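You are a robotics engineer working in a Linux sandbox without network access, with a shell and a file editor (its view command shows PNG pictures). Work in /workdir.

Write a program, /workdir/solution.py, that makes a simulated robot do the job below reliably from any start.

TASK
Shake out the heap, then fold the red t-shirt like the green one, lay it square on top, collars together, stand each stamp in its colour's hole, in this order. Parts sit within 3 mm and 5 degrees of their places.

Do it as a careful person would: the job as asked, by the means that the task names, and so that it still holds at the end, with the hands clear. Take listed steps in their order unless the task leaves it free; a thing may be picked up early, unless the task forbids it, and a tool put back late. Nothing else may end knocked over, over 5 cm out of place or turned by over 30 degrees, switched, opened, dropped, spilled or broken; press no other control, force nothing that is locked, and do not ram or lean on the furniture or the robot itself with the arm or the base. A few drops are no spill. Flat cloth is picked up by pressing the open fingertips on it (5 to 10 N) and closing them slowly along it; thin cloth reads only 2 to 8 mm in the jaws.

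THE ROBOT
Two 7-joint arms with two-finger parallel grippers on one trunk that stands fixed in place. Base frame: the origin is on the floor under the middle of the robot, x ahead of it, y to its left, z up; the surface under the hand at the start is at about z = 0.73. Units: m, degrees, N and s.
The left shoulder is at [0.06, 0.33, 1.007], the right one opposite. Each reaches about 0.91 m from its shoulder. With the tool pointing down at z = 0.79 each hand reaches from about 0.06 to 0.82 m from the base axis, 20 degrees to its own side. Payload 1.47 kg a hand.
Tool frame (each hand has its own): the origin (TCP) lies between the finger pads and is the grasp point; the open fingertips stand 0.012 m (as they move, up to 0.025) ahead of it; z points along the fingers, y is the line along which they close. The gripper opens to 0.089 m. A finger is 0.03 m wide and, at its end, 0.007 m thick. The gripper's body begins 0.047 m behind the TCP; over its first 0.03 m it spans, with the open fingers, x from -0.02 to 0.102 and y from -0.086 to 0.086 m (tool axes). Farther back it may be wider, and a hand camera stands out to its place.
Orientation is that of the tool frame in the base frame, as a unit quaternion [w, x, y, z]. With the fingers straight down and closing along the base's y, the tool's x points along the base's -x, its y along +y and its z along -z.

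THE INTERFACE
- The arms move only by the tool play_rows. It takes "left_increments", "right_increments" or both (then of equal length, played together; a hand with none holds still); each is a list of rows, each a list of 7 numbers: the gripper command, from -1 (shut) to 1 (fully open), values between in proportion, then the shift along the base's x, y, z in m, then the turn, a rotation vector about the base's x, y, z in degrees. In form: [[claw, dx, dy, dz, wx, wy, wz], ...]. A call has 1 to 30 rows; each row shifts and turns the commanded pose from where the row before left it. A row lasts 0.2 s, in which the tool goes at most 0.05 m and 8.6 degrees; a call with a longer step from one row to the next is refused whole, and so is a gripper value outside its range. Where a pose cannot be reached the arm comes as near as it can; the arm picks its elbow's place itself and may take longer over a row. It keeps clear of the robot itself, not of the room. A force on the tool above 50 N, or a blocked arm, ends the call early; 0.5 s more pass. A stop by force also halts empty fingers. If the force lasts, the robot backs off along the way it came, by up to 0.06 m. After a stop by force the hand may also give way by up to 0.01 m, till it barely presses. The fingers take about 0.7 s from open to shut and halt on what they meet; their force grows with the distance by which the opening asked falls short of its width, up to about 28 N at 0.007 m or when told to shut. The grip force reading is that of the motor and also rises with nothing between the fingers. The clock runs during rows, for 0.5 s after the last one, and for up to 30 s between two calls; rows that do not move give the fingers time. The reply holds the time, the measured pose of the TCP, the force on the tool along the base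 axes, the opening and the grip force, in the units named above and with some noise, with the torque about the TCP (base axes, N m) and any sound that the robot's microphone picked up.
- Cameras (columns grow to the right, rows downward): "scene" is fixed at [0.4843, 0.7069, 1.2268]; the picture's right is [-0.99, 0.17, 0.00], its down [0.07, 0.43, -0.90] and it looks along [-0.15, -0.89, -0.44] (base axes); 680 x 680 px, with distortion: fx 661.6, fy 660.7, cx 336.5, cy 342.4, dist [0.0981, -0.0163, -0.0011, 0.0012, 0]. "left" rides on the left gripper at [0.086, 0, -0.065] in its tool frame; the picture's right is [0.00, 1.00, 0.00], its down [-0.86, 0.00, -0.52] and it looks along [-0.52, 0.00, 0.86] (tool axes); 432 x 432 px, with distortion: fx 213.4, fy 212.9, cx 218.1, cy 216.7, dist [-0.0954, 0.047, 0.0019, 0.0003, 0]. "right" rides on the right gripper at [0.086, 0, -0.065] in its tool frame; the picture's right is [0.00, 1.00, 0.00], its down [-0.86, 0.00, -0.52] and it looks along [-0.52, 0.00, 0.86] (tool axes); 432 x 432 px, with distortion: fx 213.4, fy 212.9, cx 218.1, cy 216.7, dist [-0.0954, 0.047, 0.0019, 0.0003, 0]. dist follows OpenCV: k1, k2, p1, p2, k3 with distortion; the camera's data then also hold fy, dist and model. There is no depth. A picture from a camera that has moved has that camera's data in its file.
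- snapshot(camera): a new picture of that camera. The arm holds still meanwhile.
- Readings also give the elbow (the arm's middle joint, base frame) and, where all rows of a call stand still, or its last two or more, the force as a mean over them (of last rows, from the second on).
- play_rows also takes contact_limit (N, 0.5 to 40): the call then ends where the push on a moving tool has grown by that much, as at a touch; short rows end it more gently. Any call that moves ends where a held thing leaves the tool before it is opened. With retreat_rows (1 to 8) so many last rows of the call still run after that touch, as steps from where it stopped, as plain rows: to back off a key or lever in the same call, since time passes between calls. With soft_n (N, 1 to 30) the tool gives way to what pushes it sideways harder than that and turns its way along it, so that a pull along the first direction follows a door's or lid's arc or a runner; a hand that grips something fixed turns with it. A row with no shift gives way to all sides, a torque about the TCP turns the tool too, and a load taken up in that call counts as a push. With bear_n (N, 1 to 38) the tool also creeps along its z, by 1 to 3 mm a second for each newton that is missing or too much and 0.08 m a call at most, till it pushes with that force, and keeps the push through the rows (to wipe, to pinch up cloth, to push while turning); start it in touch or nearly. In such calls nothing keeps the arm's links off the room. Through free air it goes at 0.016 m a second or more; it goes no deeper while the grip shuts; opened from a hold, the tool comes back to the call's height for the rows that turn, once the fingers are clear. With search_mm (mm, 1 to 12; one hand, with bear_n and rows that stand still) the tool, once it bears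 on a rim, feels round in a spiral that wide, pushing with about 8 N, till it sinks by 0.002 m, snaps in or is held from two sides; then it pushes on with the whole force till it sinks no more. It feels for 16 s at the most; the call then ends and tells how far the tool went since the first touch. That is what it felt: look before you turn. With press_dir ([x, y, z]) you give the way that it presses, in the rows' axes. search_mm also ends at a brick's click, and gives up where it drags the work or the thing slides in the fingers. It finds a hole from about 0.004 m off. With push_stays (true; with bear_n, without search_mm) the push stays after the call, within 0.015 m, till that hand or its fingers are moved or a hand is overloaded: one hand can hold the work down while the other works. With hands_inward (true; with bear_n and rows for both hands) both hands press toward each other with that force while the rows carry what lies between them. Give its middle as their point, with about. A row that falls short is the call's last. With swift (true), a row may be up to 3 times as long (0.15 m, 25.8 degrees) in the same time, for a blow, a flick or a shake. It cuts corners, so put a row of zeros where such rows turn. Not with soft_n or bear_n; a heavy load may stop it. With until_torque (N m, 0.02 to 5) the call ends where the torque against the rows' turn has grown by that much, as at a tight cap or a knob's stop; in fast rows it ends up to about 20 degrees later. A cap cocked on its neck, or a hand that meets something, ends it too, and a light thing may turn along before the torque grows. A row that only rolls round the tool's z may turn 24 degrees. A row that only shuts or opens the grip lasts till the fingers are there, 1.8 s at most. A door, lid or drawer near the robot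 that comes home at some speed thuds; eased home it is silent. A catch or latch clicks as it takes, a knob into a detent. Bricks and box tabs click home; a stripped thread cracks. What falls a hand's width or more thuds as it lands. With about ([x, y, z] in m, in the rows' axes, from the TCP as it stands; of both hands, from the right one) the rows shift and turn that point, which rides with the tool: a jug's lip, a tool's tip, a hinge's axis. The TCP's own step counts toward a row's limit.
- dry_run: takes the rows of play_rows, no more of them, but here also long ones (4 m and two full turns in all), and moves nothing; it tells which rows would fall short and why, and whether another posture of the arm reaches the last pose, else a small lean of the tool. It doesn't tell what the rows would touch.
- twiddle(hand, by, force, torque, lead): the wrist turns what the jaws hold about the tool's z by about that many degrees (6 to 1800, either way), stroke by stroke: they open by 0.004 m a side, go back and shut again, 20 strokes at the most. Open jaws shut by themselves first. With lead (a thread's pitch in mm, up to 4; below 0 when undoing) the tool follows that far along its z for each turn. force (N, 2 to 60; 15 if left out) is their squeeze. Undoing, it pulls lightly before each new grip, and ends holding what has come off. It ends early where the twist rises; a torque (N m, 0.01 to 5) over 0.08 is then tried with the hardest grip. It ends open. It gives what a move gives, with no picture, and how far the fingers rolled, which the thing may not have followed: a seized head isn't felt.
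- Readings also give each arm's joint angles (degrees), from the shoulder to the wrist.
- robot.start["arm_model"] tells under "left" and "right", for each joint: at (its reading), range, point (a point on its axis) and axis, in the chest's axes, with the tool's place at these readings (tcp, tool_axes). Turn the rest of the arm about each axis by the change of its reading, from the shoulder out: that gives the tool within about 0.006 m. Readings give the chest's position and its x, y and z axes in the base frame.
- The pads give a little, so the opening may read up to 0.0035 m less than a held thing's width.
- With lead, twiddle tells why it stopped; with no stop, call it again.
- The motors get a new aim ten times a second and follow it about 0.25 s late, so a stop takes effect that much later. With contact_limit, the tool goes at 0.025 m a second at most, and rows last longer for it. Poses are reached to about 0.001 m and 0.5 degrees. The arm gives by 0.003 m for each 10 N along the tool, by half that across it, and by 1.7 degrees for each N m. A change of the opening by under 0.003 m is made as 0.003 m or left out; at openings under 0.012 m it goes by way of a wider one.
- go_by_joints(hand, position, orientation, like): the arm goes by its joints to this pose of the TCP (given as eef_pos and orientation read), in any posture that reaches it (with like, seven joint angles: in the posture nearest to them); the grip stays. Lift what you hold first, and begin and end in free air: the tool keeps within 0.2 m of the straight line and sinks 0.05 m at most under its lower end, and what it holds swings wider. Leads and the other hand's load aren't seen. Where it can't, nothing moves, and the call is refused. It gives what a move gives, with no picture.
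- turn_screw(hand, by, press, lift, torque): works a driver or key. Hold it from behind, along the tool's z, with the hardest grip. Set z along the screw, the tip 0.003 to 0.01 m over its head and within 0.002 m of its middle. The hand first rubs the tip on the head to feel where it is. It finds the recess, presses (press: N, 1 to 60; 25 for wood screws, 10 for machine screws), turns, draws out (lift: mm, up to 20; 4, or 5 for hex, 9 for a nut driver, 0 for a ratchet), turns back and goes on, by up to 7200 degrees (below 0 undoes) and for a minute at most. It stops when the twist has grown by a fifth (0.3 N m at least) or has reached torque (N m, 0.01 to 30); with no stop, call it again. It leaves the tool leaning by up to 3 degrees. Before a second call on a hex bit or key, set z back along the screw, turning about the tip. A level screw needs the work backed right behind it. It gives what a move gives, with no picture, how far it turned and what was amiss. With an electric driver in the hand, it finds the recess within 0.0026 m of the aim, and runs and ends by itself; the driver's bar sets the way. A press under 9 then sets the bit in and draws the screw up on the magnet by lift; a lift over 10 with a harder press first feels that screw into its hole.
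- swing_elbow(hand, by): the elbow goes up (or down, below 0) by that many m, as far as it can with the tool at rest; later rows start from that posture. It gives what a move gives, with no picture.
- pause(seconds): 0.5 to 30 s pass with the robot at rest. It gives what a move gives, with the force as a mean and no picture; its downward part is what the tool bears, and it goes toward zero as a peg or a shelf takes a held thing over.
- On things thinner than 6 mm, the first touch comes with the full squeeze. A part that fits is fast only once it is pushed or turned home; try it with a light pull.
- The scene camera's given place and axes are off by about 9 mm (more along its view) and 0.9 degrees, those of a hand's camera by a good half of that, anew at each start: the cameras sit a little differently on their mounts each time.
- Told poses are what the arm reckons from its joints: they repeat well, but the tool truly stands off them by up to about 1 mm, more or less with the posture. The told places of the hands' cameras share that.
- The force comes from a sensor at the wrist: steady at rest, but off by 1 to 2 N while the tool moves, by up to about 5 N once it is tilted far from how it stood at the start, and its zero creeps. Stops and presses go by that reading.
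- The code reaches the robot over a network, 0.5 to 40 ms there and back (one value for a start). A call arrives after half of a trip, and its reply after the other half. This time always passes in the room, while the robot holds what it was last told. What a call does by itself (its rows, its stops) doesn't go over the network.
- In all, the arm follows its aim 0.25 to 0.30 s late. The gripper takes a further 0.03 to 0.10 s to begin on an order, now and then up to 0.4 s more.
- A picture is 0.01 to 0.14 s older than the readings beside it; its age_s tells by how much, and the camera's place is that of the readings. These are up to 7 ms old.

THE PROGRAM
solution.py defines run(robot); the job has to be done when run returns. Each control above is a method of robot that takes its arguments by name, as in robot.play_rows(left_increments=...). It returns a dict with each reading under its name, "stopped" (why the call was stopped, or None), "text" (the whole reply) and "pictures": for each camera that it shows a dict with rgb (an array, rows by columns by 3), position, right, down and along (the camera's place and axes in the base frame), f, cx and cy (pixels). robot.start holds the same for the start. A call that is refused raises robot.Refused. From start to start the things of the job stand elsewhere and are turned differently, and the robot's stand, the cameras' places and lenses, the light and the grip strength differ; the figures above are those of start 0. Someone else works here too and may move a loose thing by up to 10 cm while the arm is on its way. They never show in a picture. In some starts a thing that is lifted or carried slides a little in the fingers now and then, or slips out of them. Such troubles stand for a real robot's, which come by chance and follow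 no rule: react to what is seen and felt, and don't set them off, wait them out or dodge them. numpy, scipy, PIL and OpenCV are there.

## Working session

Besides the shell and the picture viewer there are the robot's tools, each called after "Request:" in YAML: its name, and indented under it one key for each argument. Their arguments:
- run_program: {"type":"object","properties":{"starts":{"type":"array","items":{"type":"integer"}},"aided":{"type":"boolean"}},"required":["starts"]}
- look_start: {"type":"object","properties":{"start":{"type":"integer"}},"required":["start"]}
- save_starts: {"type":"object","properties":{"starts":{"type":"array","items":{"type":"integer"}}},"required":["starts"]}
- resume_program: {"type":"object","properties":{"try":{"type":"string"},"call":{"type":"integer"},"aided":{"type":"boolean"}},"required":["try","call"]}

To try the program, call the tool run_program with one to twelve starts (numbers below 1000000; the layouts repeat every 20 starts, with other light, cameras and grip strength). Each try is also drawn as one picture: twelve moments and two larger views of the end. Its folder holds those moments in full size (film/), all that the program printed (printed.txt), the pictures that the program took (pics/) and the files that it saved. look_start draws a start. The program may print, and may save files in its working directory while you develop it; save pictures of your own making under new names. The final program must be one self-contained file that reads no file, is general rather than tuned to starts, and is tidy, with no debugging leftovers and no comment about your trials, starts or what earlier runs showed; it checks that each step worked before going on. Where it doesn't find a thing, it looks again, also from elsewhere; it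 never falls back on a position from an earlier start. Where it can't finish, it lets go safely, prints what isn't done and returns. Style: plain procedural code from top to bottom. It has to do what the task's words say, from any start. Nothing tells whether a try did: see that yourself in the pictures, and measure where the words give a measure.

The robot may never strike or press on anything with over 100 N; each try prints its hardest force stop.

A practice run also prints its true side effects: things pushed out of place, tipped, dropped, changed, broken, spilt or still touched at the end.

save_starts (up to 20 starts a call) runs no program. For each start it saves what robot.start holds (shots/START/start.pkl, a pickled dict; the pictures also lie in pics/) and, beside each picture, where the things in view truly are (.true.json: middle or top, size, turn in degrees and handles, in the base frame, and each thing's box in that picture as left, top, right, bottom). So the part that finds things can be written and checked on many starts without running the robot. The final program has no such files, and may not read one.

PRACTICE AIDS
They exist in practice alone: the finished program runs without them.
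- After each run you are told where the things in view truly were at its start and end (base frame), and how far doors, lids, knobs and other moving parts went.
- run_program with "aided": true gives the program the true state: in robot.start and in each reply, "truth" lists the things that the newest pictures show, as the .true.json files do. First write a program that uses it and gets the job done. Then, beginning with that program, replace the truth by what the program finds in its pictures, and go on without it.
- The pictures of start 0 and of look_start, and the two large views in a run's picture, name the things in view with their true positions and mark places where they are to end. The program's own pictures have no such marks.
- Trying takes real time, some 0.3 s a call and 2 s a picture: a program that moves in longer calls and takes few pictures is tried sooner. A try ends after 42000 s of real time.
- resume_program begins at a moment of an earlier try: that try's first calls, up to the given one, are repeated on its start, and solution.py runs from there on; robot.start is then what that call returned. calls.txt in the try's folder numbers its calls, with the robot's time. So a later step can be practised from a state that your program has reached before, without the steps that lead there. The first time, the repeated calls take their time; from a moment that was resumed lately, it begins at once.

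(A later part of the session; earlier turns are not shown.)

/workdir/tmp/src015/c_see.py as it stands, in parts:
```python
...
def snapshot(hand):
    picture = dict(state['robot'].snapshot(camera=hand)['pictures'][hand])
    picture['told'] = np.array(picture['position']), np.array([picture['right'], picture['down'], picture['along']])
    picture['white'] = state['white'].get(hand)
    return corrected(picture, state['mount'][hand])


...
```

```bash
cd /workdir && cat src/c_see.py src/d_shirt.py
```

```text
# ---------------------------------------------------------------- seeing

def snapshot(hand):
    picture = dict(state['robot'].snapshot(camera=hand)['pictures'][hand])
    picture['told'] = np.array(picture['position']), np.array([picture['right'], picture['down'], picture['along']])
    picture['white'] = state['white'].get(hand)
    return corrected(picture, state['mount'][hand])


def corrected(picture, mount):
    """The picture with its camera put right by a shift (m) and a turn (rad) in the camera's axes."""
    place, axes = picture['told']
    return dict(picture, place=place + mount[:3] @ axes, axes=Rotation.from_rotvec(mount[3:]).as_matrix() @ axes)


def project(picture, xy, z):
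    """The pixels (column, row) at which places show; far off the picture where they can't."""
    xy = np.asarray(xy, float)
    seen = (np.concatenate([xy, np.broadcast_to(z, xy.shape[:-1])[..., None]], -1) - picture['place']) @ picture['axes'].T
    depth = np.maximum(seen[..., 2], 1e-3)
    x, y = seen[..., 0] / depth, seen[..., 1] / depth
    k1, k2, p1, p2, k3 = picture['dist']
    r2 = x * x + y * y
    gain = 1 + r2 * (k1 + r2 * (k2 + r2 * k3))
    u = picture['cx'] + picture['f'] * (x * gain + 2 * p1 * x * y + p2 * (r2 + 2 * x * x))
    v = picture['cy'] + picture['fy'] * (y * gain + p1 * (r2 + 2 * y * y) + 2 * p2 * x * y)
    return np.where((r2 < 3)[..., None], np.stack([u, v], -1), -1e4)


def unproject(picture, pixels, z):
    """The places at height z that pixels show."""
    lens = np.array([[picture['f'], 0, picture['cx']], [0, picture['fy'], picture['cy']], [0, 0, 1]])
    flat = cv2.undistortPoints(np.asarray(pixels, float).reshape(-1, 1, 2), lens, np.array(picture['dist'], float))[:, 0]
    rays = np.c_[flat, np.ones(len(flat))] @ picture['axes']
    return picture['place'][:2] + rays[:, :2] * (z - picture['place'][2]) / rays[:, 2:]


def colours_at(picture, xy, z):
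    """The colours that a picture shows at a two-dimensional array of places."""
    pixels = project(picture, xy, z).astype(np.float32)
    return cv2.remap(picture['rgb'].astype(np.float32), pixels[..., 0], pixels[..., 1], cv2.INTER_LINEAR)


def grid(low, high, step):
    return np.stack(np.meshgrid(np.arange(low[0], high[0], step), np.arange(low[1], high[1], step), indexing='ij'), -1)


def leanings(rgb, white):
    """How far each colour departs from the table's toward each of the tints."""
    balanced = np.asarray(rgb) / white + 0.01
    return (balanced / balanced.sum(-1, keepdims=True) - WOOD) @ (TINTS - WOOD).T / length(TINTS - WOOD)


def dye(picture, places, z, colour):
    """How strongly (0 to 1) a picture shows a colour at each of the places."""
    toward = leanings(colours_at(picture, places, z), picture['white'])
    own = toward[..., COLOURS.index(colour)]
    return np.clip(own / 0.1 - 0.5, 0, 1) * (own == toward.max(-1))


def shows(picture, places, z, colour):
    return dye(picture, places, z, colour) > 0.55


def patches(mask):
    """The connected parts of a mask, the largest first."""
    count, labels, stats, _ = cv2.connectedComponentsWithStats(mask.astype(np.uint8))
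    return [labels == 1 + k for k in np.argsort(-stats[1:, cv2.CC_STAT_AREA])[:12]]


def ring_scores(picture, around, span, step, blur):
    """For the places near a place: how much whiter it is just outside a ring about them than inside it."""
    reach = step * round(0.025 / step)
    off = (length(grid((-reach, -reach), (reach + step / 2,) * 2, step)) - RING_RADIUS) / blur
    edge = off * np.exp(-off ** 2 / 2) * (off < (reach - RING_RADIUS) / blur)
    edge /= np.where(edge > 0, edge[edge > 0].sum(), -edge[edge < 0].sum())
    places = grid(np.array(around) - span - reach, np.array(around) + span + reach, step)
    view = colours_at(picture, places, STRIP_Z)
    scores = cv2.filter2D(np.sqrt(view.min(-1) / max(np.percentile(view.min(-1), 98), 1)), -1, edge)
    scores[cv2.erode(view.max(-1), np.ones(edge.shape)) == 0] = 0
    inner = slice(len(edge) // 2, -(len(edge) // 2))
    return places[inner, inner], scores[inner, inner]


def ring_near(picture, guess):
    """The middle of the coloured ring that lies on white near a place, or None."""
    places, scores = ring_scores(picture, guess, 0.012, 0.0004, 0.0012)
    weights = np.maximum(scores - 0.85 * scores.max(), 0) + 1e-12
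    middle = np.average(places.reshape(-1, 2), 0, weights.ravel())
    rays = np.array([RING_RADIUS - 0.003, RING_RADIUS + 0.003])[:, None, None] * heading(np.arange(0, 360, 2))
    inside, outside = colours_at(picture, middle + rays, STRIP_Z).min(-1).reshape(2, 18, 10).mean(-1)
    return middle if np.sum(outside > 1.15 * inside + 1) >= 15 else None


def find_rings(picture, around, span):
    """The row of six rings near a place: {colour: middle} and the strip's white, or None."""
    step = 0.002
    places, scores = ring_scores(picture, around, span, step, 0.002)
    peaks = np.argwhere((scores == cv2.dilate(scores, np.ones((11, 11)))) & (scores > 0.05))
    best, row = 0.05, None
    for a in peaks:
        for b in peaks[np.abs(length(peaks - a) * step / (5 * RING_PITCH) - 1) < 0.09]:
            cells = np.linspace(a, b, 6)
            weakest = map_coordinates(scores, cells.T, order=1).min()
            if weakest > best:
                best, row = weakest, places[0, 0] + cells * step
    if row is None or sum(ring_near(picture, middle) is not None for middle in row) < 4:
        return None
    between = (row[1:] + row[:-1])[:, None] / 2 + np.outer((-0.014, 0.014), heading(angle(row[-1] - row[0]) + 90))
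    white = np.median(colours_at(picture, between, STRIP_Z), (0, 1))
    tints = np.median(colours_at(picture, row[:, None] + 0.016 * heading(np.arange(0, 360, 20)), STRIP_Z), 1)
    order = linear_sum_assignment(leanings(tints, white).T[:6], maximize=True)[1]
    return dict(zip(COLOURS, row[order])), white


def look(hand, target, z, distance, turn=0):
    """A picture of a place from above, past the fingers, or None.

    The hand is turned by `turn` from the arm's easiest yaw, as far as the arm allows.
    """
    away = unit(np.asarray(target) - shoulder(hand)[:2])
    sight = np.array([-np.sin(np.radians(15)), 0, np.cos(np.radians(15))])
    ways, costs = [], []
    for extra in (0, -20, 20, -45, 45):
        for lean in (0, -12, 12, 24, 36):
            yaw = angle(away) + 180 + turn + extra
            s = at((0, 0), 0, yaw, lean * away - 15 * heading(yaw), WIDE)
            s[:3] = np.r_[target, z] - frame(s) @ (distance * sight + CAMERA)
            ways.append(s[None])
            costs.append(2e-4 * abs(extra) + 5e-4 * abs(lean))
    room, plan = best_plan({hand: ways}, {hand: costs})
    note('look', hand, target, room, plan[hand][0][0], plan[hand][1].round())
    if room < 0:
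        return None
    picture = snapshot(hand) if begin_plan(plan) and go({hand: at(), 'rows': 2}) else None
    go_home(hand)
    return picture


def strip_middle():
    return np.mean(list(state['rings'].values()), 0)


def tray_pose():
    """The tray's middle, and the direction of its row of holes from purple to red."""
    row = angle(state['rings']['red'] - state['rings']['purple'])
    return np.r_[strip_middle() + 0.117 * heading(row - 90), row]


def find_tray():
    """Looks for the tray's row of rings, from one place after another."""
    targets = [(0.42, -0.22), (0.42, -0.05), (0.60, -0.22), (0.35, -0.30), (0.55, 0.10)]
    for target in ([strip_middle()] if 'rings' in state else []) + targets:
        picture = look('right', target, STRIP_Z, 0.42)
        found = picture and find_rings(picture, target, 0.35)
        if found:
            rings, state['white']['right'] = found
            for colour, guess in rings.items():
                middle = ring_near(picture, guess)
                rings[colour] = guess if middle is None else middle
            state['rings'] = rings
            return dict(picture, white=found[1])
    return None


def beside_tray():
    """The middle of the table's part beyond the tray, where the stamps wait."""
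    return strip_middle() + (0.24, -0.13)


def find_wall():
    """The y at which the table ends on the right."""
    picture = look('right', beside_tray(), TABLE, 0.42)
    if picture is None:
        return state['wall']
    places = grid(beside_tray() - (0.08, 0.45), beside_tray() + (0.08, 0), 0.002)
    view = colours_at(picture, places, TABLE) / picture['white']
    return places[0, np.argmax(np.mean(view[..., 0] > 1.18 * view[..., 2], 0) > 0.5), 1]


def calibrate(hand):
    """Finds how a hand's camera truly sits, from the rings as seen from several sides."""
    sightings = []
    for aside, distance, turn in ((0.02, 0.52, 0), (0, 0.25, -90), (0, 0.25, 90), (0.16, 0.36, -30), (-0.14, 0.36, -30)):
        picture = look(hand, strip_middle() + (0, aside), STRIP_Z, distance, turn if hand == 'right' else -turn)
        found = picture and find_rings(picture, strip_middle(), 0.25)
        if found:
            state['white'][hand] = found[1]
            middles = [ring_near(picture, guess) for guess in found[0].values()]
            sightings += [(picture, k, project(picture, middle, STRIP_Z)) for k, middle in enumerate(middles) if middle is not None]
    if len(sightings) < 20:
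        return False

    def errors(guess):
        off = [project(corrected(picture, guess[:6]), guess[6 + 2 * k:8 + 2 * k], STRIP_Z) - pixel for picture, k, pixel in sightings]
        return np.r_[np.ravel(off), 0.4 * guess[:6] / np.repeat([0.005, 0.008], 3)]

    fit = least_squares(errors, np.r_[state['mount'][hand], np.ravel(list(state['rings'].values()))], x_scale=0.001)
    note('calibrate', hand, len(sightings), fit.x[:6], np.std(fit.fun), fit.x[6:8], fit.x[-2:])
    if np.std(fit.fun) > 0.8:
        return False
    state['mount'][hand] = fit.x[:6]
    state['rings'] = dict(zip(COLOURS, fit.x[6:].reshape(6, 2)))
    return True




# ---------------------------------------------------------------- seeing the shirt

# Half of the spread shirt's outline: across from its middle line, and up from its hem.
HEM, ARMPIT, CUFF_LOW, CUFF, SHOULDER, NECK = np.array([(0.16, 0), (0.158, 0.25), (0.189, 0.241), (0.243, 0.327), (0.135, 0.396), (0.052, 0.438)])
HALF = np.array([(0, 0), HEM, ARMPIT, CUFF_LOW, CUFF, SHOULDER, NECK, (0.03, 0.427), (0, 0.423)])
OUTLINE = np.r_[HALF, HALF[-2:0:-1] * (-1, 1)]
CORNER = np.array([(0.04, 0), HEM, (0.159, 0.15)])
COLLAR = np.r_[[(0.12, 0.404)], OUTLINE[6:11], [(-0.12, 0.404)]]
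CHEST, THROAT, SLEEVE = np.array([(0, 0.22), HALF[-1], (0.19, 0.361)])
CELL = 0.002


def placed(pose, points):
    """Where points of a pattern lie at a pose: (x, y, the direction of the pattern's second axis)."""
    pose, points = np.asarray(pose), np.asarray(points)
    return pose[..., :2] + points[..., :1] * heading(pose[..., 2] - 90) + points[..., 1:] * heading(pose[..., 2])


def local(pose, places):
    """The reverse of `placed`."""
    pose = np.asarray(pose)
    off = places - pose[..., :2]
    return np.stack([(off * heading(pose[..., 2] - 90)).sum(-1), (off * heading(pose[..., 2])).sum(-1)], -1)


def along(corners, step=0.006):
    """Points along a line through some corners."""
    return np.concatenate([np.linspace(a, b, int(length(b - a) / step) + 2)[:-1] for a, b in zip(corners, corners[1:])])


def rim_of(mask):
    """The contour of a mask's largest patch, or None."""
    closed = cv2.morphologyEx(np.uint8(mask), cv2.MORPH_CLOSE, cv2.getStructuringElement(cv2.MORPH_ELLIPSE, (5, 5)))
    return max(cv2.findContours(closed, cv2.RETR_EXTERNAL, cv2.CHAIN_APPROX_NONE)[0], key=cv2.contourArea, default=None)


def garment(picture, around, z, tint):
    """The largest patch of a tint in a picture: the places of its cloth, its rim and its print; or None."""
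    places = grid(np.array(around) - 0.45, np.array(around) + 0.45, CELL)
    view, tinted = colours_at(picture, places, z) / picture['white'], dye(picture, places, z, tint) > 0.3
    depth = np.abs(view[..., 0] - view[..., 1])
    dyed = np.uint8(tinted & (depth > 0.3 * depth[tinted].sum() / max(tinted.sum(), 1)))
    rim = rim_of(dyed)
    if rim is None or cv2.contourArea(rim) * CELL ** 2 < 0.005:
        return None
    inner = cv2.erode(cv2.fillPoly(np.zeros_like(dyed), [cv2.convexHull(rim)], 1), np.ones((3, 3)))
    white = (view[..., 0] < 1.18 * view[..., 2]) & (view.min(-1) > 0.45) & (inner > dyed)
    rim = rim_of(dyed | white)
    cloth = cv2.fillPoly(np.zeros_like(dyed), [rim], 1) > 0
    return {'cloth': places[cloth], 'rim': places[rim[:, 0, 1], rim[:, 0, 0]], 'print': places[white & cloth]}


def work_pose():
    """The free part of the table; the hands work side by side along its second axis."""
    return np.array([0.495, max(strip_middle()[1] + 0.36, 0.23), 70])


def see_shirt():
    """The red shirt as it lies on the table, seen from right above it; or None."""
    for shift in ((0, 0), (0, 0.25), (0, -0.25), (0.2, 0), (-0.2, 0)):
        target = state.get('shirt place', work_pose()[:2]) + shift
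        for _ in range(3):
            picture = look('left' if target[1] > strip_middle()[1] + 0.05 else 'right', target, TABLE, 0.58)
            shirt = picture and garment(picture, target, TABLE + 0.004, 'red')
            if not shirt:
                break
            middle = (shirt['rim'].min(0) + shirt['rim'].max(0)) / 2
            if length(middle - target) < 0.05:
                return shirt
            target = state['shirt place'] = middle
        if shirt:
            return shirt
    return None


def box_of(seen, toward):
    """The pose of a garment's bounding box, with its second axis nearest to a direction, and its size."""
    turn = cv2.minAreaRect(seen['rim'].astype(np.float32))[2]
    turn += 90 * round(wrap(toward - turn) / 90)
    rim = local((0, 0, turn), seen['rim'])
    return np.r_[placed((0, 0, turn), (rim.min(0) + rim.max(0)) / 2), turn], np.ptp(rim, axis=0)


def see_pile(tint):
    """The folded shirt that lies uppermost in the tray, with its pose (toward its collar) and its size; or None."""
    for shift in ((0, -0.14), (0.06, -0.10), (-0.06, -0.10)):
        target = strip_middle() + shift
        picture = look('right', target, STRIP_Z, 0.40)
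        seen = picture and garment(picture, target, TABLE + (0.034 if tint == 'red' else 0.015), tint)
        if seen and len(seen['print']) > 200:
            box, size = box_of(seen, tray_pose()[2])
            ends = box[2] + 90 * (size[0] > size[1]) + np.array([0, 180])
            seen['pose'], seen['size'] = box_of(seen, ends[np.argmax(heading(ends) @ (box[:2] - np.median(seen['print'], 0)))])
            return seen
    return None


def edges(shirt, pose, ups):
    """How far a shirt reaches to either side of a pose's second axis, at some places along it."""
    rim = local(pose, shirt['rim'])
    return np.array([[(side * rim[np.abs(rim[:, 1] - up) < 0.004, 0]).max(initial=0) for up in ups] for side in (1, -1)])


def nudged(pose, pivot, span, step, turns):
    """Poses near a pose: a point of the pattern is shifted, and the pattern turned about it."""
    shifts = grid((-span, -span), (span + 1e-6, span + 1e-6), step).reshape(-1, 2)
    poses = np.array([(*(placed(pose, pivot) + shift), pose[2] + turn) for shift in shifts for turn in turns])
    return np.c_[placed(poses, -pivot), poses[:, 2]]


def distance_to(outline):
    """A function that tells how far places lie outside an outline (below 0: inside it)."""
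    low = outline.min(0) - 0.1
    inside = np.zeros(grid(low, outline.max(0) + 0.1, CELL).shape[:2], np.uint8)
    cv2.fillPoly(inside, [np.round((outline - low) / CELL)[:, ::-1].astype(np.int32)], 1)
    off = CELL * (cv2.distanceTransform(1 - inside, cv2.DIST_L2, 5) - cv2.distanceTransform(inside, cv2.DIST_L2, 5) + inside)
    return lambda places: map_coordinates(off, np.moveaxis((places - low) / CELL, -1, 0), order=0, mode='nearest')


def fit_pattern(shirt):
    """The pose at which the spread shirt's outline best follows the rim."""
    outside = distance_to(OUTLINE)

    def scores(poses, blur):
        gaps = outside(local(poses[:, None], shirt['rim'][::5]))
        return (np.exp(-(gaps / blur) ** 2) - np.clip(gaps / 0.03, 0, 1)).sum(1)

    poses = nudged(np.r_[shirt['cloth'].mean(0) - CHEST, 90], CHEST, 0.08, 0.01, range(0, 360, 4))
    poses = np.concatenate([nudged(pose, CHEST, 0.008, 0.002, range(-3, 4)) for pose in poses[np.argsort(-scores(poses, 0.012))[:12]]])
    return poses[np.argmax(scores(poses, 0.006))]


def fit_part(shirt, pose, corners):
    """Fits a stretch of the outline to the rim near where it should be; gives its pose and its misfit."""
    points, outside = along(np.array(corners)), distance_to(shirt['rim'])
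    for span, step, turns in ((0.04, 0.004, range(-18, 19, 3)), (0.003, 0.001, range(-2, 3))):
        poses = nudged(pose, points.mean(0), span, step, turns)
        misfits = np.sqrt(np.mean(outside(placed(poses[:, None], points)) ** 2, 1))
        pose = poses[np.argmin(misfits)]
    return pose, misfits.min()


def survey(shirt):
    """Adds to a seen shirt its pose, which of its parts lie clean, and how far it is from lying spread."""
    pose, area = fit_pattern(shirt), len(shirt['cloth']) * CELL ** 2
    fits = {side: fit_part(shirt, pose, CORNER * (side, 1)) for side in (1, -1)}
    collar, collar_misfit = fit_part(shirt, pose, COLLAR)
    hems = {side: placed(fit, HEM * (side, 1)) for side, (fit, misfit) in fits.items() if misfit < (0.007 if area > 0.11 else 0.0045) and area > 0.07}
    shirt.update(area=area, hems=hems, collar=collar if collar_misfit < 0.007 and area > 0.07 else None, misfit=1.0)
    if len(hems) == 2 and shirt['collar'] is not None:
        foot = (hems[1] + hems[-1]) / 2
        pose = np.r_[foot, angle(placed(collar, THROAT) - foot)]
        body = np.r_[along(CORNER), along(CORNER * (-1, 1)), along(COLLAR)]
        shirt['misfit'] = np.sqrt(np.mean(distance_to(shirt['rim'])(placed(pose, body)) ** 2))
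    shirt['pose'], across = pose, local(pose, shirt['rim'])[:, 0]
    shirt['sleeves'] = {side: (side * across).max() for side in (1, -1)}
    return shirt
```

```bash
cd /workdir && cat src/g_main.py dev/build.sh dev/wrap.py dev/film.py dev/m_full.py dev/off.py
```

```text
# ---------------------------------------------------------------- the job

def get_ready(robot):
    """Brings both hands home, finds the tray and the wall and sets the cameras right."""
    start = robot.start
    state.update(robot=robot, reply=start, model=start['arm_model'], chest=np.array(start['chest position']),
                 mount={h: np.zeros(6) for h in HANDS}, white={}, grips=[], began=time.time())
    state['aim'] = {h: measured(h, at(yaw=0, width=WIDE)) for h in HANDS}
    state['wall'] = shoulder('right')[1] - 0.15
    for hand, side in zip(HANDS, (-1, 1)):
        unwind = 40 * side * np.sign(reading(hand, 'joint angles')[6])
        go({hand: at(HOME[hand][:2], HOME[hand][2], state['aim'][hand][3] + unwind)})
    for hand in HANDS[::-1]:
        if not any(('rings' in state and tries == 0 or find_tray()) and calibrate(hand) for tries in range(3)):
            return False
    state['wall'] = find_wall()
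    note('wall', state['wall'])
    return True


def run(robot):
    if not get_ready(robot):
        print('Not done: the tray with its holes was not found, so the shirt and the stamps were left as they are.')
        return
    fault = fold_shirt()
    if fault is None:
        print('Not done: the red t-shirt does not lie folded on the green one, so the stamps were left as they are.')
        return
    missing = stand_stamps()
    if fault > 1.4:
        print('Not done: the red t-shirt lies on the green one, but not neatly.')
    if missing:
        print('Not done: these stamps are not in their holes:', ', '.join(missing))
    if fault <= 1.4 and not missing:
        print('Done: the red t-shirt lies folded on the green one and the stamps stand in their holes.')
#!/bin/bash
# build.sh main.py : development build
cd /workdir; cat src/*.py dev/wrap.py "$@" > solution.py; python3 -m py_compile solution.py
# ================= development only
import pickle as _pickle
np.set_printoptions(precision=4, suppress=True, linewidth=250)
def note(*a):
    with open('log.txt', 'a') as f:
        print('  *', *[round(v, 4) if isinstance(v, float) else v for v in a], file=f)
class Logged:
    def __init__(s, robot):
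        s.robot, s.start, s.Refused, s.n, s.t, s.truth = robot, robot.start, robot.Refused, 0, robot.start.get('t', 0), {}
        s.keep(robot.start)
        note('began', time.time())
    def keep(s, r):
        for th in r.get('truth', []):
            s.truth[th['name']] = th
    def __getattr__(s, name):
        def f(**kw):
            t = time.time()
            try:
                r = getattr(s.robot, name)(**kw)
            except s.Refused as e:
                note('REFUSED', name, e); raise
            s.n += 1
            s.keep(r)
            with open('calls.pkl', 'ab') as o:
                _pickle.dump((name, kw, {k: v for k, v in r.items() if k != 'pictures'}, {k: state.get(k) for k in ('mount', 'white', 'wall', 'rings')}), o)
            with open('log.txt', 'a') as o:
                if 't' in r:
                    n = max([len(v) for k, v in kw.items() if k.endswith('increments')] + [0])
                    print('#%d %s n=%d t=%.1f dt=%.1f real=%.0f' % (s.n, name, n, r['t'], r['t'] - s.t, time.time() - t),
                          *[f"| {h[0]} {np.array(r[h+'_eef_pos'])} w={r[h+'_width']} F={r[h+'_force']} J={np.round(r[h+'_joint angles']).astype(int).tolist()}"
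                            for h in HANDS if kw.get('hand') == h or h + '_increments' in kw], file=o)
                    s.t = r['t']
                    for line in r['text'].split('\n'):
                        if not line.startswith(('t:', 'left_', 'right_', 'chest', 'left joints allow', 'right joints allow')):
                            print('   >', line, file=o)
                else:
                    print('#%d SNAP %s' % (s.n, kw.get('camera')), file=o)
            return r
        return f
def guarded(job, robot):
    import traceback
    robot = Logged(robot)
    try:
        job(robot)
    except Exception:
        note('CRASH', traceback.format_exc()); print('CRASH', traceback.format_exc()[-300:])
    note('ended', time.time())
def peek(tag, *cameras):
    for camera in cameras or ('scene',):
        note('PEEK', tag)
        state['robot'].snapshot(camera=camera)
_let_go, _shake, _see, _pile = let_go, shake, see_shirt, see_pile
def let_go(onward):
    peek('held')
    _let_go(onward)
def shake(hands):
    done = _shake(hands)
    peek('hang')
    return done
def truth():
    t = state['robot'].truth.get('red t-shirt')
    note('TRUE', t and {k: v for k, v in t.items() if k not in ('name', 'box')})
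def see_shirt():
    shirt = _see()
    note('SEEN', 'shirt'); truth()
    return shirt
def see_pile(tint):
    pile = _pile(tint)
    note('SEEN', tint); truth()
    return pile
_run = run
def run(robot):
    P.update(limit=4300, hard=5200)
    guarded(_run, robot)
"""Offline access to the program's functions and to saved pictures."""
import sys, glob, json, pickle, os
sys.path.insert(0, '/workdir/dev')
import numpy as np, cv2
np.set_printoptions(precision=4, suppress=True, linewidth=220)
def note(*a, **k): pass
for _f in sorted(glob.glob('/workdir/src/*.py')):
    exec(compile(open(_f).read(), _f, 'exec'))
from sheet import sheet
def load(path, mount=np.zeros(6)):
    path = path[:-4] if path.endswith('.png') else path
    p = json.load(open(path + '.json'))
    p = {k: (np.array(v) if isinstance(v, list) else v) for k, v in p.items()}
    p['rgb'] = cv2.imread(path + '.png')[:, :, ::-1].copy()
    p['told'] = p['position'], np.array([p['right'], p['down'], p['along']])
    return corrected(p, mount)
def bgr(rgb, gain=None):
    gain = gain or 130 / max(np.percentile(rgb.max(-1), 70), 1)
    return np.clip(rgb[..., ::-1] * gain, 0, 255).astype(np.uint8).copy()
def calls(d):
    f = open(d + '/calls.pkl', 'rb'); out = []
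    while True:
        try: out.append(pickle.load(f))
        except EOFError: return out
def shots(d):
    """{call number: picture as the program had it (with 'truth')}"""
    cs = calls(d); files = [f for f in sorted(glob.glob(d + '/pics/*.png'), key=lambda f: int(os.path.basename(f).split('_')[0])) if '/000_' not in f]
    out = {}
    snaps = [(i + 1, c) for i, c in enumerate(cs) if c[0] == 'snapshot']
    for (n, c), f in zip(snaps, files):
        cam = c[1]['camera']; st = c[3]
        p = load(f, st['mount'].get(cam, np.zeros(6))); p['white'] = (st['white'] or {}).get(cam); p['cam'] = cam
        p['truth'] = {t['name']: t for t in c[2].get('truth', [])}; p['rings'] = st['rings']
        out[n] = p
    return out
def use_model(k):
    st = pickle.load(open(f'/workdir/shots/{k % 20}/start.pkl', 'rb'))
    state.update(reply=st, model=st['arm_model'], chest=np.array(st['chest position']), wall=-0.48 - 0.2 * (k % 20 == 13))
    state['aim'] = {h: measured(h, at(yaw=0, width=WIDE)) for h in HANDS}
    return st
```

```bash
cd /workdir && cat tmp/c16.py tmp/c27.py tmp/c23.py tmp/c15.py tmp/c14.py; ls runs | tail -30; ls runs/015_start67 runs/015_start67/pics | head -80
```

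```text
"""Strip, packet and pile for lanes: c16.py RUN size lanes (lane or lane:round)"""
import sys; sys.path.insert(0,'/workdir/dev')
from crep import *
run=sys.argv[1]; size=int(sys.argv[2]); rows=[[],[],[]]
for a in sys.argv[3:]:
    k,*r=a.split(':'); r=int(r[0]) if r else 0
    d=f'runs/{run}_start{k}'; S=shots(d); ev=events(d)
    reds=[n for n,lab in ev if lab.startswith('seen red')]; end=reds[r] if len(reds)>r else 1e9
    for row,start in zip(rows,('seen shirt fold','seen shirt half','seen red')):
        m=[n for n,lab in ev if lab.startswith(start) and n<=end]
        if not m: row.append(np.zeros((9,9,3),np.uint8)); continue
        m=m[-1]; red='red' in start
        if red: c=np.mean(list(S[m]['rings'].values()),0)-(0,0.14)
        else: c=garment(S[m],(0.45,0.15),0.74,'red')['cloth'].mean(0)
        im,pix=topview(S[m],f'{k}#{m}',c,0.25 if 'fold' in start else 0.16,0.766 if red else 0.742,0.001 if 'fold' in start else 0.0007)
        im=np.uint8(255*(im/255.)**0.75)
        if red:
            g=garment(S[max(n for n,lab in ev if lab.startswith('seen green') and n<m)],c,0.745,'green'); b,s=box_of(g,0)
            cv2.polylines(im,[pix(placed(b,s*1.05/2*np.array([(1,1),(1,-1),(-1,-1),(-1,1)])))],True,(255,255,0),1)
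        row.append(im)
sheet(rows,'tmp/a.png',size)
"""All piles of runs: c27.py size cols RUN..."""
import sys; sys.path.insert(0,'/workdir/dev')
from crep import *
ims=[]
for run in sys.argv[3:]:
  for d in sorted(glob.glob(f'runs/{run}_start*')):
    if not os.path.exists(d+'/calls.pkl'): continue
    ev=events(d); reds=[n for n,lab in ev if lab.startswith('seen red')]
    if not reds: continue
    S=shots(d); way=re.search(r"way\W+([FC])",open(d+'/log.txt').read())
    for m in reds:
        c=np.mean(list(S[m]['rings'].values()),0)-(0,0.14)
        im,pix=topview(S[m],f"{run}/{d.split('start')[1]} {way[1] if way else ''}",c,0.16,0.766,0.0007,marks=False)
        ims.append(np.uint8(255*(im/255.)**0.75))
cols=int(sys.argv[2]); sheet([ims[i:i+cols] for i in range(0,len(ims),cols)],'tmp/a.png',int(sys.argv[1]))
"""c23.py RUN lane size n1 n2 ... : raw pictures (scene cropped)"""
import sys; sys.path.insert(0,'/workdir/dev')
from crep import *
run,k,size=sys.argv[1],sys.argv[2],int(sys.argv[3]); d=f'runs/{run}_start{k}'; S=shots(d); ev=events(d)
rows=[]
for a in sys.argv[4:]:
    i=[n for n,(m,l) in enumerate(ev) if m==int(a)][0]
    row=[topview(S[ev[i-3][0]],'before',(0.49,0.27),0.36)[0]]
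    for m,l in ev[i-2:i]:
        row.append(bgr(S[m]['rgb'])[130:680,60:610])
    row.append(topview(S[ev[i][0]],ev[i][1][11:],(0.49,0.27),0.36)[0]); rows.append(row)
sheet(rows,'tmp/a.png',size)
import sys; sys.path.insert(0,'/workdir/tmp')
from c14 import *
K=int(os.environ.get('K',0)); cfake.start(K); X=int(os.environ.get('X',0))
rooms=[]
off.note=lambda *a: rooms.append(round(float(a[1]),3)) if a[0]=='option' else None
P.update(eval(os.environ.get('P','{}')))
d=lambda: ' '.join('%s yaw %d lean %d J%s'%(h[0],last['plan'][h][0][3,3]%360,last['plan'][h][0][3,4:6]@heading(last['plan'][h][0][3,3]),last['plan'][h][1].round().astype(int)[[0,1,2,6]].tolist()) for h in HANDS)
for th in eval(sys.argv[1]):
  for c in eval(sys.argv[2]) if len(sys.argv)>2 else ((0.47,0.225),(0.51,0.215),(0.55,0.205),(0.58,0.2)):
    pose=np.r_[c-0.22*heading(th),th]; rooms.clear(); off.fold_in_half(ideal(pose,STRIP),pose[2]); print(th,c,'half',rooms,d())
    if X>2: c8.explain(last['plan'],X>3)
    fold=np.r_[last['goal']+0.105*heading(pose[2]),pose[2]+180]
    rooms.clear(); off.carry_to_pile(ideal(fold,PACKET),pose[2],dict(pose=np.array([0.367,-0.268-0.2*(K==13),0]),size=np.array([0.18,0.218]))); print('        carry',rooms,d())
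    if X: c8.explain(last['plan'],X>1)
"""Feasibility of half fold and carry for ideal strips."""
import sys; sys.path.insert(0,'/workdir/dev'); sys.path.insert(0,'/workdir/tmp')
import off, cfake, c8
from off import *
def ideal(pose,corners):
    rim=placed(pose,along(np.r_[corners,corners[:1]],0.002)); return dict(rim=rim,cloth=rim,print=rim)
W=0.080
STRIP=np.array([(W,0),(W,0.419),(0.052,0.44),(0,0.425),(-0.052,0.44),(-W,0.419),(-W,0)])
PACKET=np.array([(W,0),(W,0.205),(0.052,0.226),(0,0.21),(-0.052,0.226),(-W,0.205),(-W,0)])
last={}
def h2(shirt, options, goal, hang=0, stretch=0.0, shaken=None, **planning):
    plans=[]
    _bp=off.best_plan
    def bp(w,c):
        r,p=_bp(w,c); plans.append((r,p)); return r,p
    off.best_plan=bp; cloth_plan(options,**planning); off.best_plan=_bp
    r,p=max(plans,key=lambda e:e[0]); last.update(room=r,plan=p,goal=goal)
    return True
off.handle=h2; off.note=lambda *a:None
if __name__=='__main__':
  K=int(sys.argv[1]); cfake.start(K)
  for pose in ((0.535,0.425,257),(0.56,0.44,257),(0.62,0.41,243),(0.65,0.395,244),(0.575,0.42,250)):
    pose=np.array(pose)-(0.015,0.2*(K==13),0); off.fold_in_half(ideal(pose,STRIP),pose[2]); print(pose,'half',round(last['room'],3),[last['plan'][h][0][3,4:6].round() for h in HANDS]); len(sys.argv)>2 and c8.explain(last['plan'])
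    fold=np.r_[last['goal']+0.105*heading(pose[2]),pose[2]+180]
    for way in 'FC':
        P['way']=way; off.carry_to_pile(ideal(fold,PACKET),pose[2],np.array([0.367,-0.268-0.2*(K==13),0])); print('  carry',way,round(last['room'],3),[last['plan'][h][0][3,4:6].round() for h in HANDS]); len(sys.argv)>2 and c8.explain(last['plan'])
013_start3
013_start5
013_start6
013_start7
013_start8
013_start9
014_start41
014_start42
014_start44
014_start45
014_start51
014_start52
014_start54
014_start55
014_start56
014_start57
014_start59
014_start73
015_start60
015_start63
015_start65
015_start66
015_start67
015_start68
015_start69
015_start70
015_start72
015_start77
015_start78
015_start93
runs/015_start67:
calls.pkl
calls.txt
film
film.png
log.txt
pics
printed.txt
solution.py

runs/015_start67/pics:
000_left.json
000_left.png
000_right.json
000_right.png
000_scene.json
000_scene.png
006_right.json
006_right.png
011_right.json
011_right.png
016_right.json
016_right.png
021_right.json
021_right.png
026_right.json
026_right.png
031_right.json
031_right.png
036_left.json
036_left.png
041_left.json
041_left.png
046_left.json
046_left.png
051_left.json
051_left.png
056_left.json
056_left.png
061_right.json
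061_right.png
066_left.json
066_left.png
071_left.json
071_left.png
077_left.json
077_left.png
083_scene.json
083_scene.png
085_scene.json
085_scene.png
093_left.json
093_left.png
099_left.json
099_left.png
106_scene.json
106_scene.png
108_scene.json
108_scene.png
116_left.json
116_left.png
123_left.json
123_left.png
124_right.json
124_right.png
131_scene.json
131_scene.png
133_scene.json
133_scene.png
142_left.json
142_left.png
146_left.json
146_left.png
154_left.json
154_left.png
155_right.json
155_right.png
163_scene.json
163_scene.png
165_scene.json
```

View /workdir/start0/pics/000_scene.png

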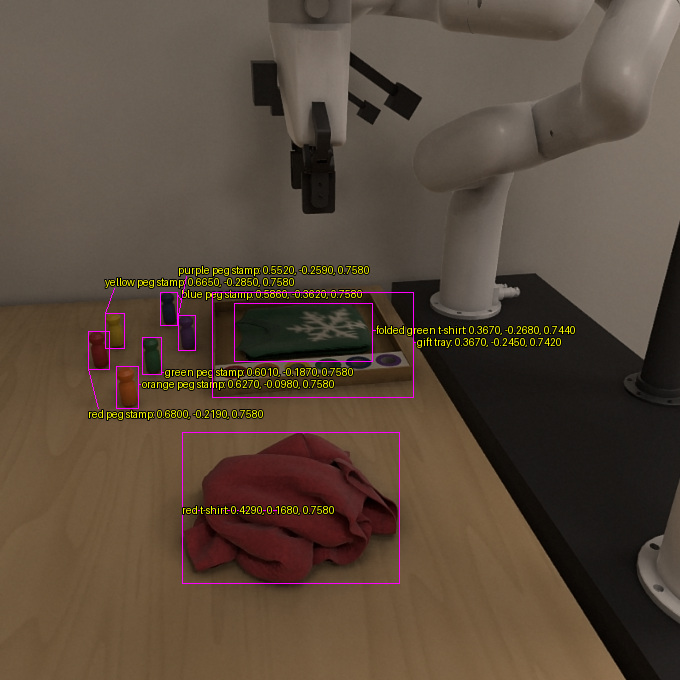

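```bash
cd /workdir && python3 tmp/c27.py 260 6 014 015 && cat dev/crep.py
```

```text
"""Sheet of the shirt as seen after each step: crep.py RUN size first last lanes..."""
import sys, re; sys.path.insert(0,'/workdir/dev')
from off import *
def events(d):
    out, last, step, tag = [], None, 'heap', None
    for line in open(d + '/log.txt'):
        m = re.match(r'#(\d+) SNAP (\w+)', line)
        if m:
            last = int(m[1])
            if tag: out.append((last, 'peek ' + tag + ' ' + m[2])); tag = None
        elif '* PEEK' in line: tag = line.split()[2]
        elif '* STEP' in line: w = line.split(); step = w[2] + ('' if w[3] == 'True' else ' X')
        elif '* SEEN' in line: out.append((last, 'seen ' + line.split()[2] + ' ' + step)); step = '?'
    return out
def topview(p, label, centre, half=0.33, z=0.734, res=0.0015, marks=True):
    lo, hi = np.array(centre) - half, np.array(centre) + half
    im = bgr(colours_at(p, grid(lo, hi, res), z))[::-1, ::-1].copy()
    pix = lambda q: np.round(np.c_[(hi[1] - q[:, 1]) / res, (hi[0] - q[:, 0]) / res]).astype(np.int32)
    t = p['truth'].get('red t-shirt')
    if t and marks and 'own_corners' in t:
        for q, c in zip(pix(np.array(t['own_corners'] + [t['neck']])), [(255, 255, 0)] * 2 + [(0, 255, 0)] * 2 + [(255, 0, 0)]): cv2.circle(im, tuple(q), 4, c, -1)
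        label += ' %.0f%%' % (100 * t['lies_open'])
    cv2.putText(im, label, (3, 24), 0, 0.85, (0, 255, 255), 2)
    return im, pix
if __name__ == '__main__':
    run, size, a, b = sys.argv[1], *map(int, sys.argv[2:5]); rows = []
    for k in sys.argv[5:]:
        d = f'runs/{run}_start{k}'; S = shots(d); ev = [e for e in events(d) if e[1].startswith('seen shirt')]
        rows.append([topview(S[n], f'{k}#{n} ' + lab[11:], (0.49, 0.27 - 0.15 * (int(k) % 20 == 13)), 0.36)[0] for n, lab in ev[a:b]])
    sheet(rows, 'tmp/a.png', size)
```

View /workdir/tmp/a.png

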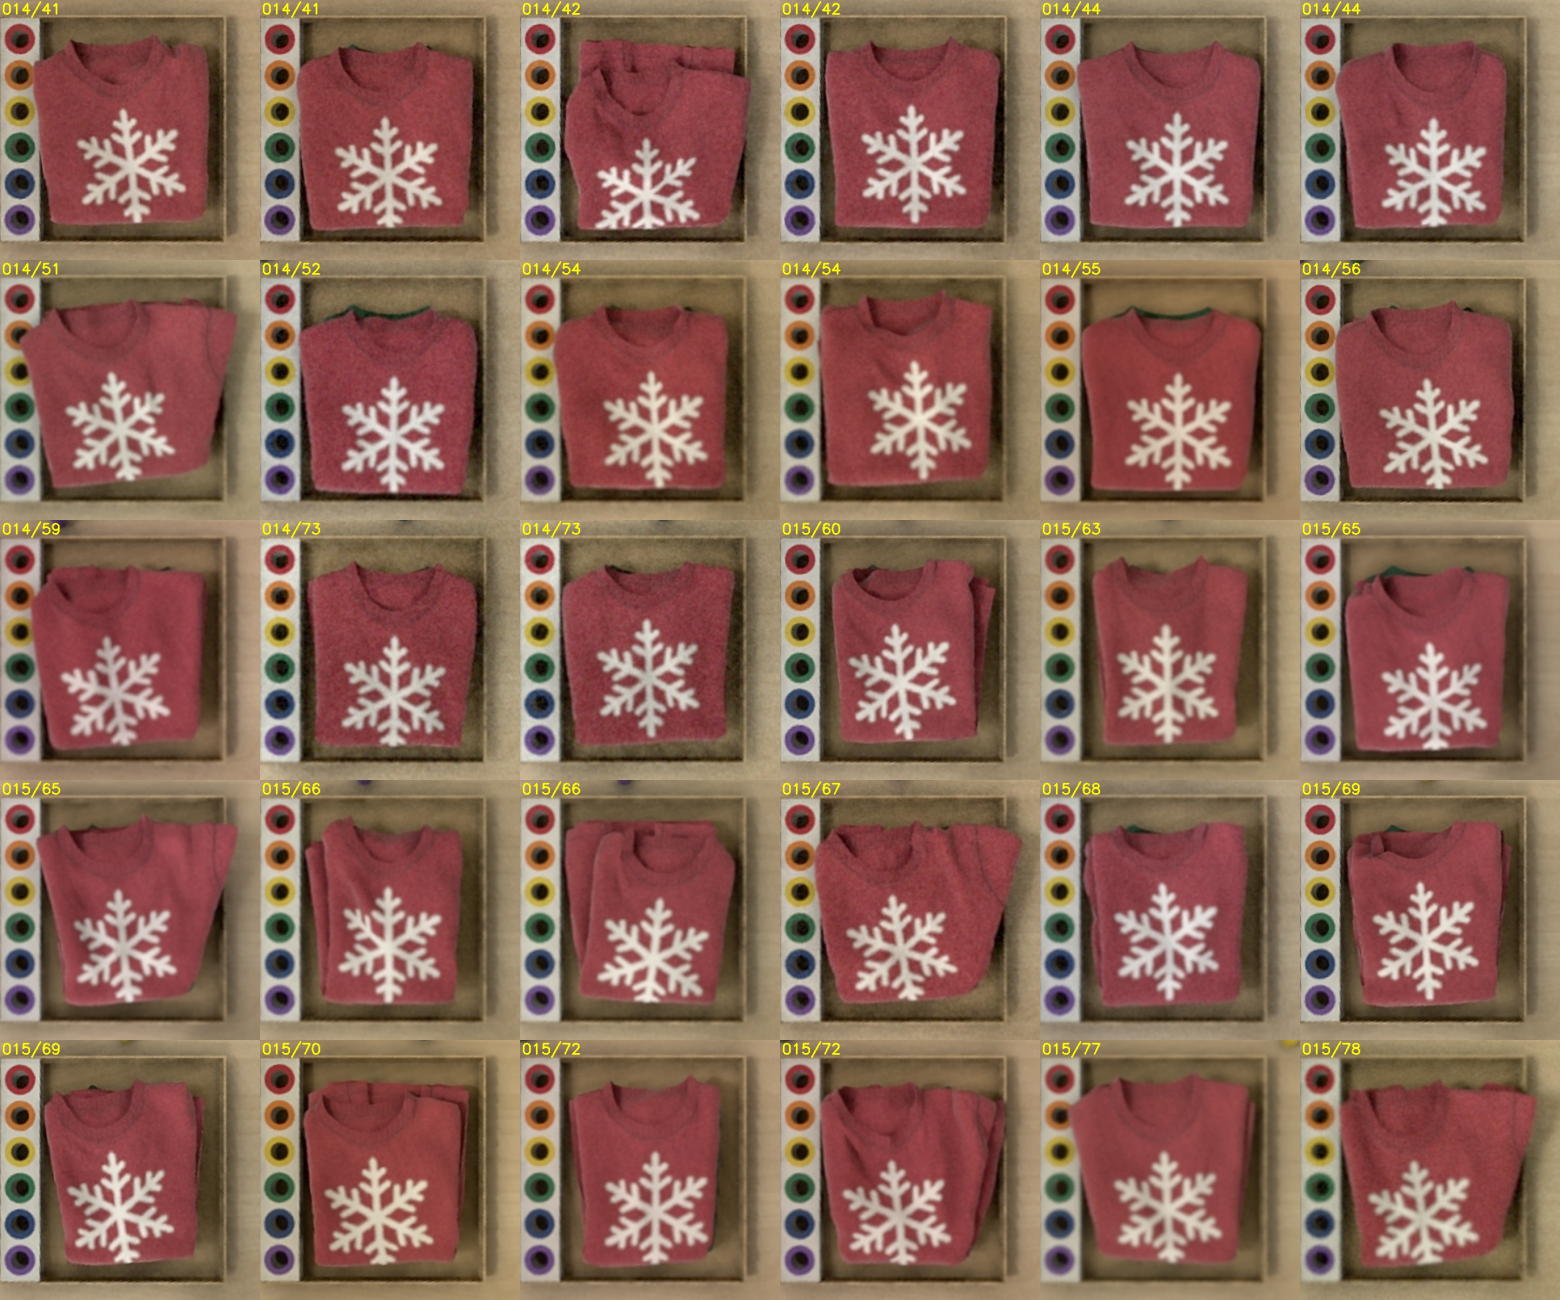

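```bash
cd /workdir && cp solution.py tmp/solution015.py && cat > solution.py <<'E'
import time
def run(robot):
    print('began', time.time(), sorted(robot.start))
    for _ in range(8):
        robot.snapshot(camera='scene')
    print('ended', time.time())
E
```

```text
(no output)
```

Request:
resume_program:
  try: "015_start67"
  call: 2

```text
start 67: the program ran to its end; ended at 4 s after 8 calls; force stops 0; side effects: none; picture: runs/016_start67/film.png
truly, at the start (base frame, m): red t-shirt middle [0.431, 0.165, 0.758], its own corners (two of the hem, then the upper outer ends) [[0.484, 0.204, 0.732], [0.398, 0.235, 0.732], [0.358, 0.228, 0.731], [0.523, 0.15, 0.731]], the middle of its top edge [0.353, 0.1, 0.732], 21% lying open; red peg stamp middle [0.677, -0.247, 0.758], turned -53.0 degrees; orange peg stamp middle [0.597, -0.192, 0.758], turned -81.0 degrees; yellow peg stamp middle [0.675, -0.404, 0.758], turned -92.0 degrees; green peg stamp middle [0.639, -0.14, 0.758], turned -73.0 degrees; blue peg stamp middle [0.599, -0.241, 0.758], turned -107.0 degrees; purple peg stamp middle [0.552, -0.253, 0.758], turned -68.0 degrees; folded green t-shirt middle [0.367, -0.268, 0.744], turned -91.0 degrees; gift tray middle [0.367, -0.245, 0.742], turned -90.0 degrees
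truly, at the end (base frame, m): red t-shirt middle [0.431, 0.165, 0.758], its own corners (two of the hem, then the upper outer ends) [[0.484, 0.204, 0.732], [0.398, 0.235, 0.732], [0.358, 0.228, 0.731], [0.523, 0.15, 0.731]], the middle of its top edge [0.353, 0.1, 0.732], 21% lying open; red peg stamp middle [0.677, -0.247, 0.758], turned -53.0 degrees; orange peg stamp middle [0.597, -0.192, 0.758], turned -81.0 degrees; yellow peg stamp middle [0.675, -0.404, 0.758], turned -92.0 degrees; green peg stamp middle [0.639, -0.14, 0.758], turned -73.0 degrees; blue peg stamp middle [0.599, -0.241, 0.758], turned -107.0 degrees; purple peg stamp middle [0.552, -0.253, 0.758], turned -68.0 degrees; folded green t-shirt middle [0.367, -0.268, 0.744], turned -91.0 degrees; gift tray middle [0.367, -0.245, 0.742], turned -90.0 degrees
began 1798839328.0561175 ['arm_model', 'chest axes', 'chest position', 'left_eef_pos', 'left_elbow', 'left_finger_force', 'left_force', 'left_joint angles', 'left_moment', 'left_orientation', 'left_width', 'pictures', "right joints allow a turn about the tool's z of", 'right_eef_pos', 'right_elbow', 'right_finger_force', 'right_force', 'right_joint angles', 'right_moment', 'right_orientation', 'right_width', 'stopped', 't', 'text']
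ended 1798839337.1476948
```

Request:
resume_program:
  try: "015_start63"
  call: 2
  aided: true

```text
start 63: the program ran to its end; ended at 4 s after 8 calls; force stops 0; side effects: none; picture: runs/017_start63/film.png
truly, at the start (base frame, m): red t-shirt middle [0.426, 0.15, 0.758], its own corners (two of the hem, then the upper outer ends) [[0.455, 0.091, 0.732], [0.5, 0.171, 0.732], [0.499, 0.212, 0.731], [0.394, 0.062, 0.731]], the middle of its top edge [0.374, 0.238, 0.732], 20% lying open; red peg stamp middle [0.61, -0.21, 0.758], turned -121.0 degrees; orange peg stamp middle [0.632, -0.151, 0.758], turned -101.0 degrees; yellow peg stamp middle [0.666, -0.366, 0.758], turned -96.0 degrees; green peg stamp middle [0.634, -0.105, 0.758], turned -56.0 degrees; blue peg stamp middle [0.66, -0.217, 0.758], turned -57.0 degrees; purple peg stamp middle [0.55, -0.267, 0.758], turned -120.0 degrees; folded green t-shirt middle [0.367, -0.268, 0.744], turned -91.0 degrees; gift tray middle [0.367, -0.245, 0.742], turned -90.0 degrees
truly, at the end (base frame, m): red t-shirt middle [0.426, 0.15, 0.758], its own corners (two of the hem, then the upper outer ends) [[0.455, 0.091, 0.732], [0.5, 0.171, 0.732], [0.499, 0.212, 0.731], [0.394, 0.062, 0.731]], the middle of its top edge [0.374, 0.238, 0.732], 20% lying open; red peg stamp middle [0.61, -0.21, 0.758], turned -121.0 degrees; orange peg stamp middle [0.632, -0.151, 0.758], turned -101.0 degrees; yellow peg stamp middle [0.666, -0.366, 0.758], turned -96.0 degrees; green peg stamp middle [0.634, -0.105, 0.758], turned -56.0 degrees; blue peg stamp middle [0.66, -0.217, 0.758], turned -57.0 degrees; purple peg stamp middle [0.55, -0.267, 0.758], turned -120.0 degrees; folded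 green t-shirt middle [0.367, -0.268, 0.744], turned -91.0 degrees; gift tray middle [0.367, -0.245, 0.742], turned -90.0 degrees
began 1798839356.4445593 ['arm_model', 'chest axes', 'chest position', 'left_eef_pos', 'left_elbow', 'left_finger_force', 'left_force', 'left_joint angles', 'left_moment', 'left_orientation', 'left_width', 'pictures', "right joints allow a turn about the tool's z of", 'right_eef_pos', 'right_elbow', 'right_finger_force', 'right_force', 'right_joint angles', 'right_moment', 'right_orientation', 'right_width', 'stopped', 't', 'text', 'truth']
ended 1798839362.390832
```

```bash
cd /workdir && for k in 41 42 44 45 51 52 54 55 56 57 59 73; do python3 - <<E
import re
t=0;real=0
for l in open('runs/014_start$k/log.txt'):
    m=re.match(r'#(\d+) \w+ n=\d+ t=([\d.]+) dt=[\d.]+ real=(\d+)',l)
    if m: n=int(m[1]); t=float(m[2]); real+=int(m[3])
    if 'FOLDED 2' in l: print($k,n,t,real,l.strip()[:200])
E
done; python3 tmp/c16.py 014 250 41 42 44 52 54 55 56
```

```text
41 320 520.6 2234 * FOLDED 2 (array([   0.5478,    0.2047, -116.565 ]), array([0.1905, 0.4392])) [0.0033 0.0122 0.0132 0.0132 0.0132 0.0149 0.014 ] 0
41 656 1086.0 4990 * FOLDED 2 (array([   0.5533,    0.2006, -116.2413]), array([0.1966, 0.4408])) [0.0034 0.0096 0.0167 0.0177 0.0195 0.0203 0.0211] 0
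42 194 306.6 1113 * FOLDED 2 (array([   0.482 ,    0.2195, -113.0851]), array([0.1873, 0.4433])) [-0.0052 -0.0007  0.0037  0.0082  0.0097  0.0127  0.003 ] 0
42 541 881.9 3881 * FOLDED 2 (array([   0.5506,    0.2133, -118.0725]), array([0.1947, 0.4395])) [-0.0103 -0.0076  0.0031  0.0094  0.0094  0.0156  0.0174] 0
44 247 387.8 1546 * FOLDED 2 (array([   0.4645,    0.2229, -110.5561]), array([0.1992, 0.4391])) [0.0203 0.026  0.0241 0.019  0.0146 0.0158 0.0165] 0
44 482 770.7 3374 * FOLDED 2 (array([  0.5291,   0.1997, 241.1135]), array([0.1796, 0.4432])) [-0.0026 -0.0009  0.0036  0.0017  0.0028  0.0063 -0.0018] 0
51 393 625.8 2833 * FOLDED 2 (array([   0.5127,    0.2197, -117.0721]), array([0.1936, 0.4444])) [-0.0036  0.0017  0.0089  0.0134  0.0151  0.0205  0.0223] 0
52 390 626.7 2683 * FOLDED 2 (array([   0.4783,    0.2282, -112.4427]), array([0.1924, 0.4384])) [-0.0043  0.0002  0.0079  0.0114  0.0128  0.0151  0.0173] 0
54 325 544.7 2275 * FOLDED 2 (array([   0.562 ,    0.201 , -114.2093]), array([0.1923, 0.4421])) [-0.0029  0.0049  0.0109  0.0168  0.0153  0.0179  0.0183] 0
54 689 1163.6 5098 * FOLDED 2 (array([   0.554 ,    0.1968, -112.3801]), array([0.1917, 0.4382])) [0.0053 0.0157 0.0198 0.0202 0.0187 0.0179 0.0138] 0
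55 272 439.4 1838 * FOLDED 2 (array([   0.4703,    0.2179, -107.4472]), array([0.184, 0.442])) [-0.0074 -0.0016  0.0078  0.011   0.0091  0.0118  0.0078] 0
56 466 759.2 3315 * FOLDED 2 (array([   0.5484,    0.1976, -112.6199]), array([0.1945, 0.4422])) [-0.006   0.0011  0.0085  0.0118  0.0148  0.0189  0.0208] 0
57 565 912.4 4035 * FOLDED 2 (array([  0.546 ,   0.2005, 247.0308]), array([0.1771, 0.4435])) [-0.0016  0.001   0.0026  0.0029 -0.0008 -0.001  -0.0047] 0
59 254 391.4 1643 * FOLDED 2 (array([   0.4731,    0.2213, -112.8905]), array([0.1862, 0.4419])) [ 0.0007  0.0066  0.0122  0.0134  0.0096  0.0078 -0.0011] 0
73 408 637.2 2807 * FOLDED 2 (array([  0.5257,   0.2058, 240.3453]), array([0.1813, 0.4462])) [0.0032 0.0061 0.0026 0.0054 0.0032 0.0067 0.0002] 0
73 688 1099.6 4953 * FOLDED 2 (array([   0.4724,    0.2325, -108.9247]), array([0.1836, 0.4394])) [-0.0146 -0.0013  0.005   0.0069  0.0063  0.0063  0.0075] 0
```

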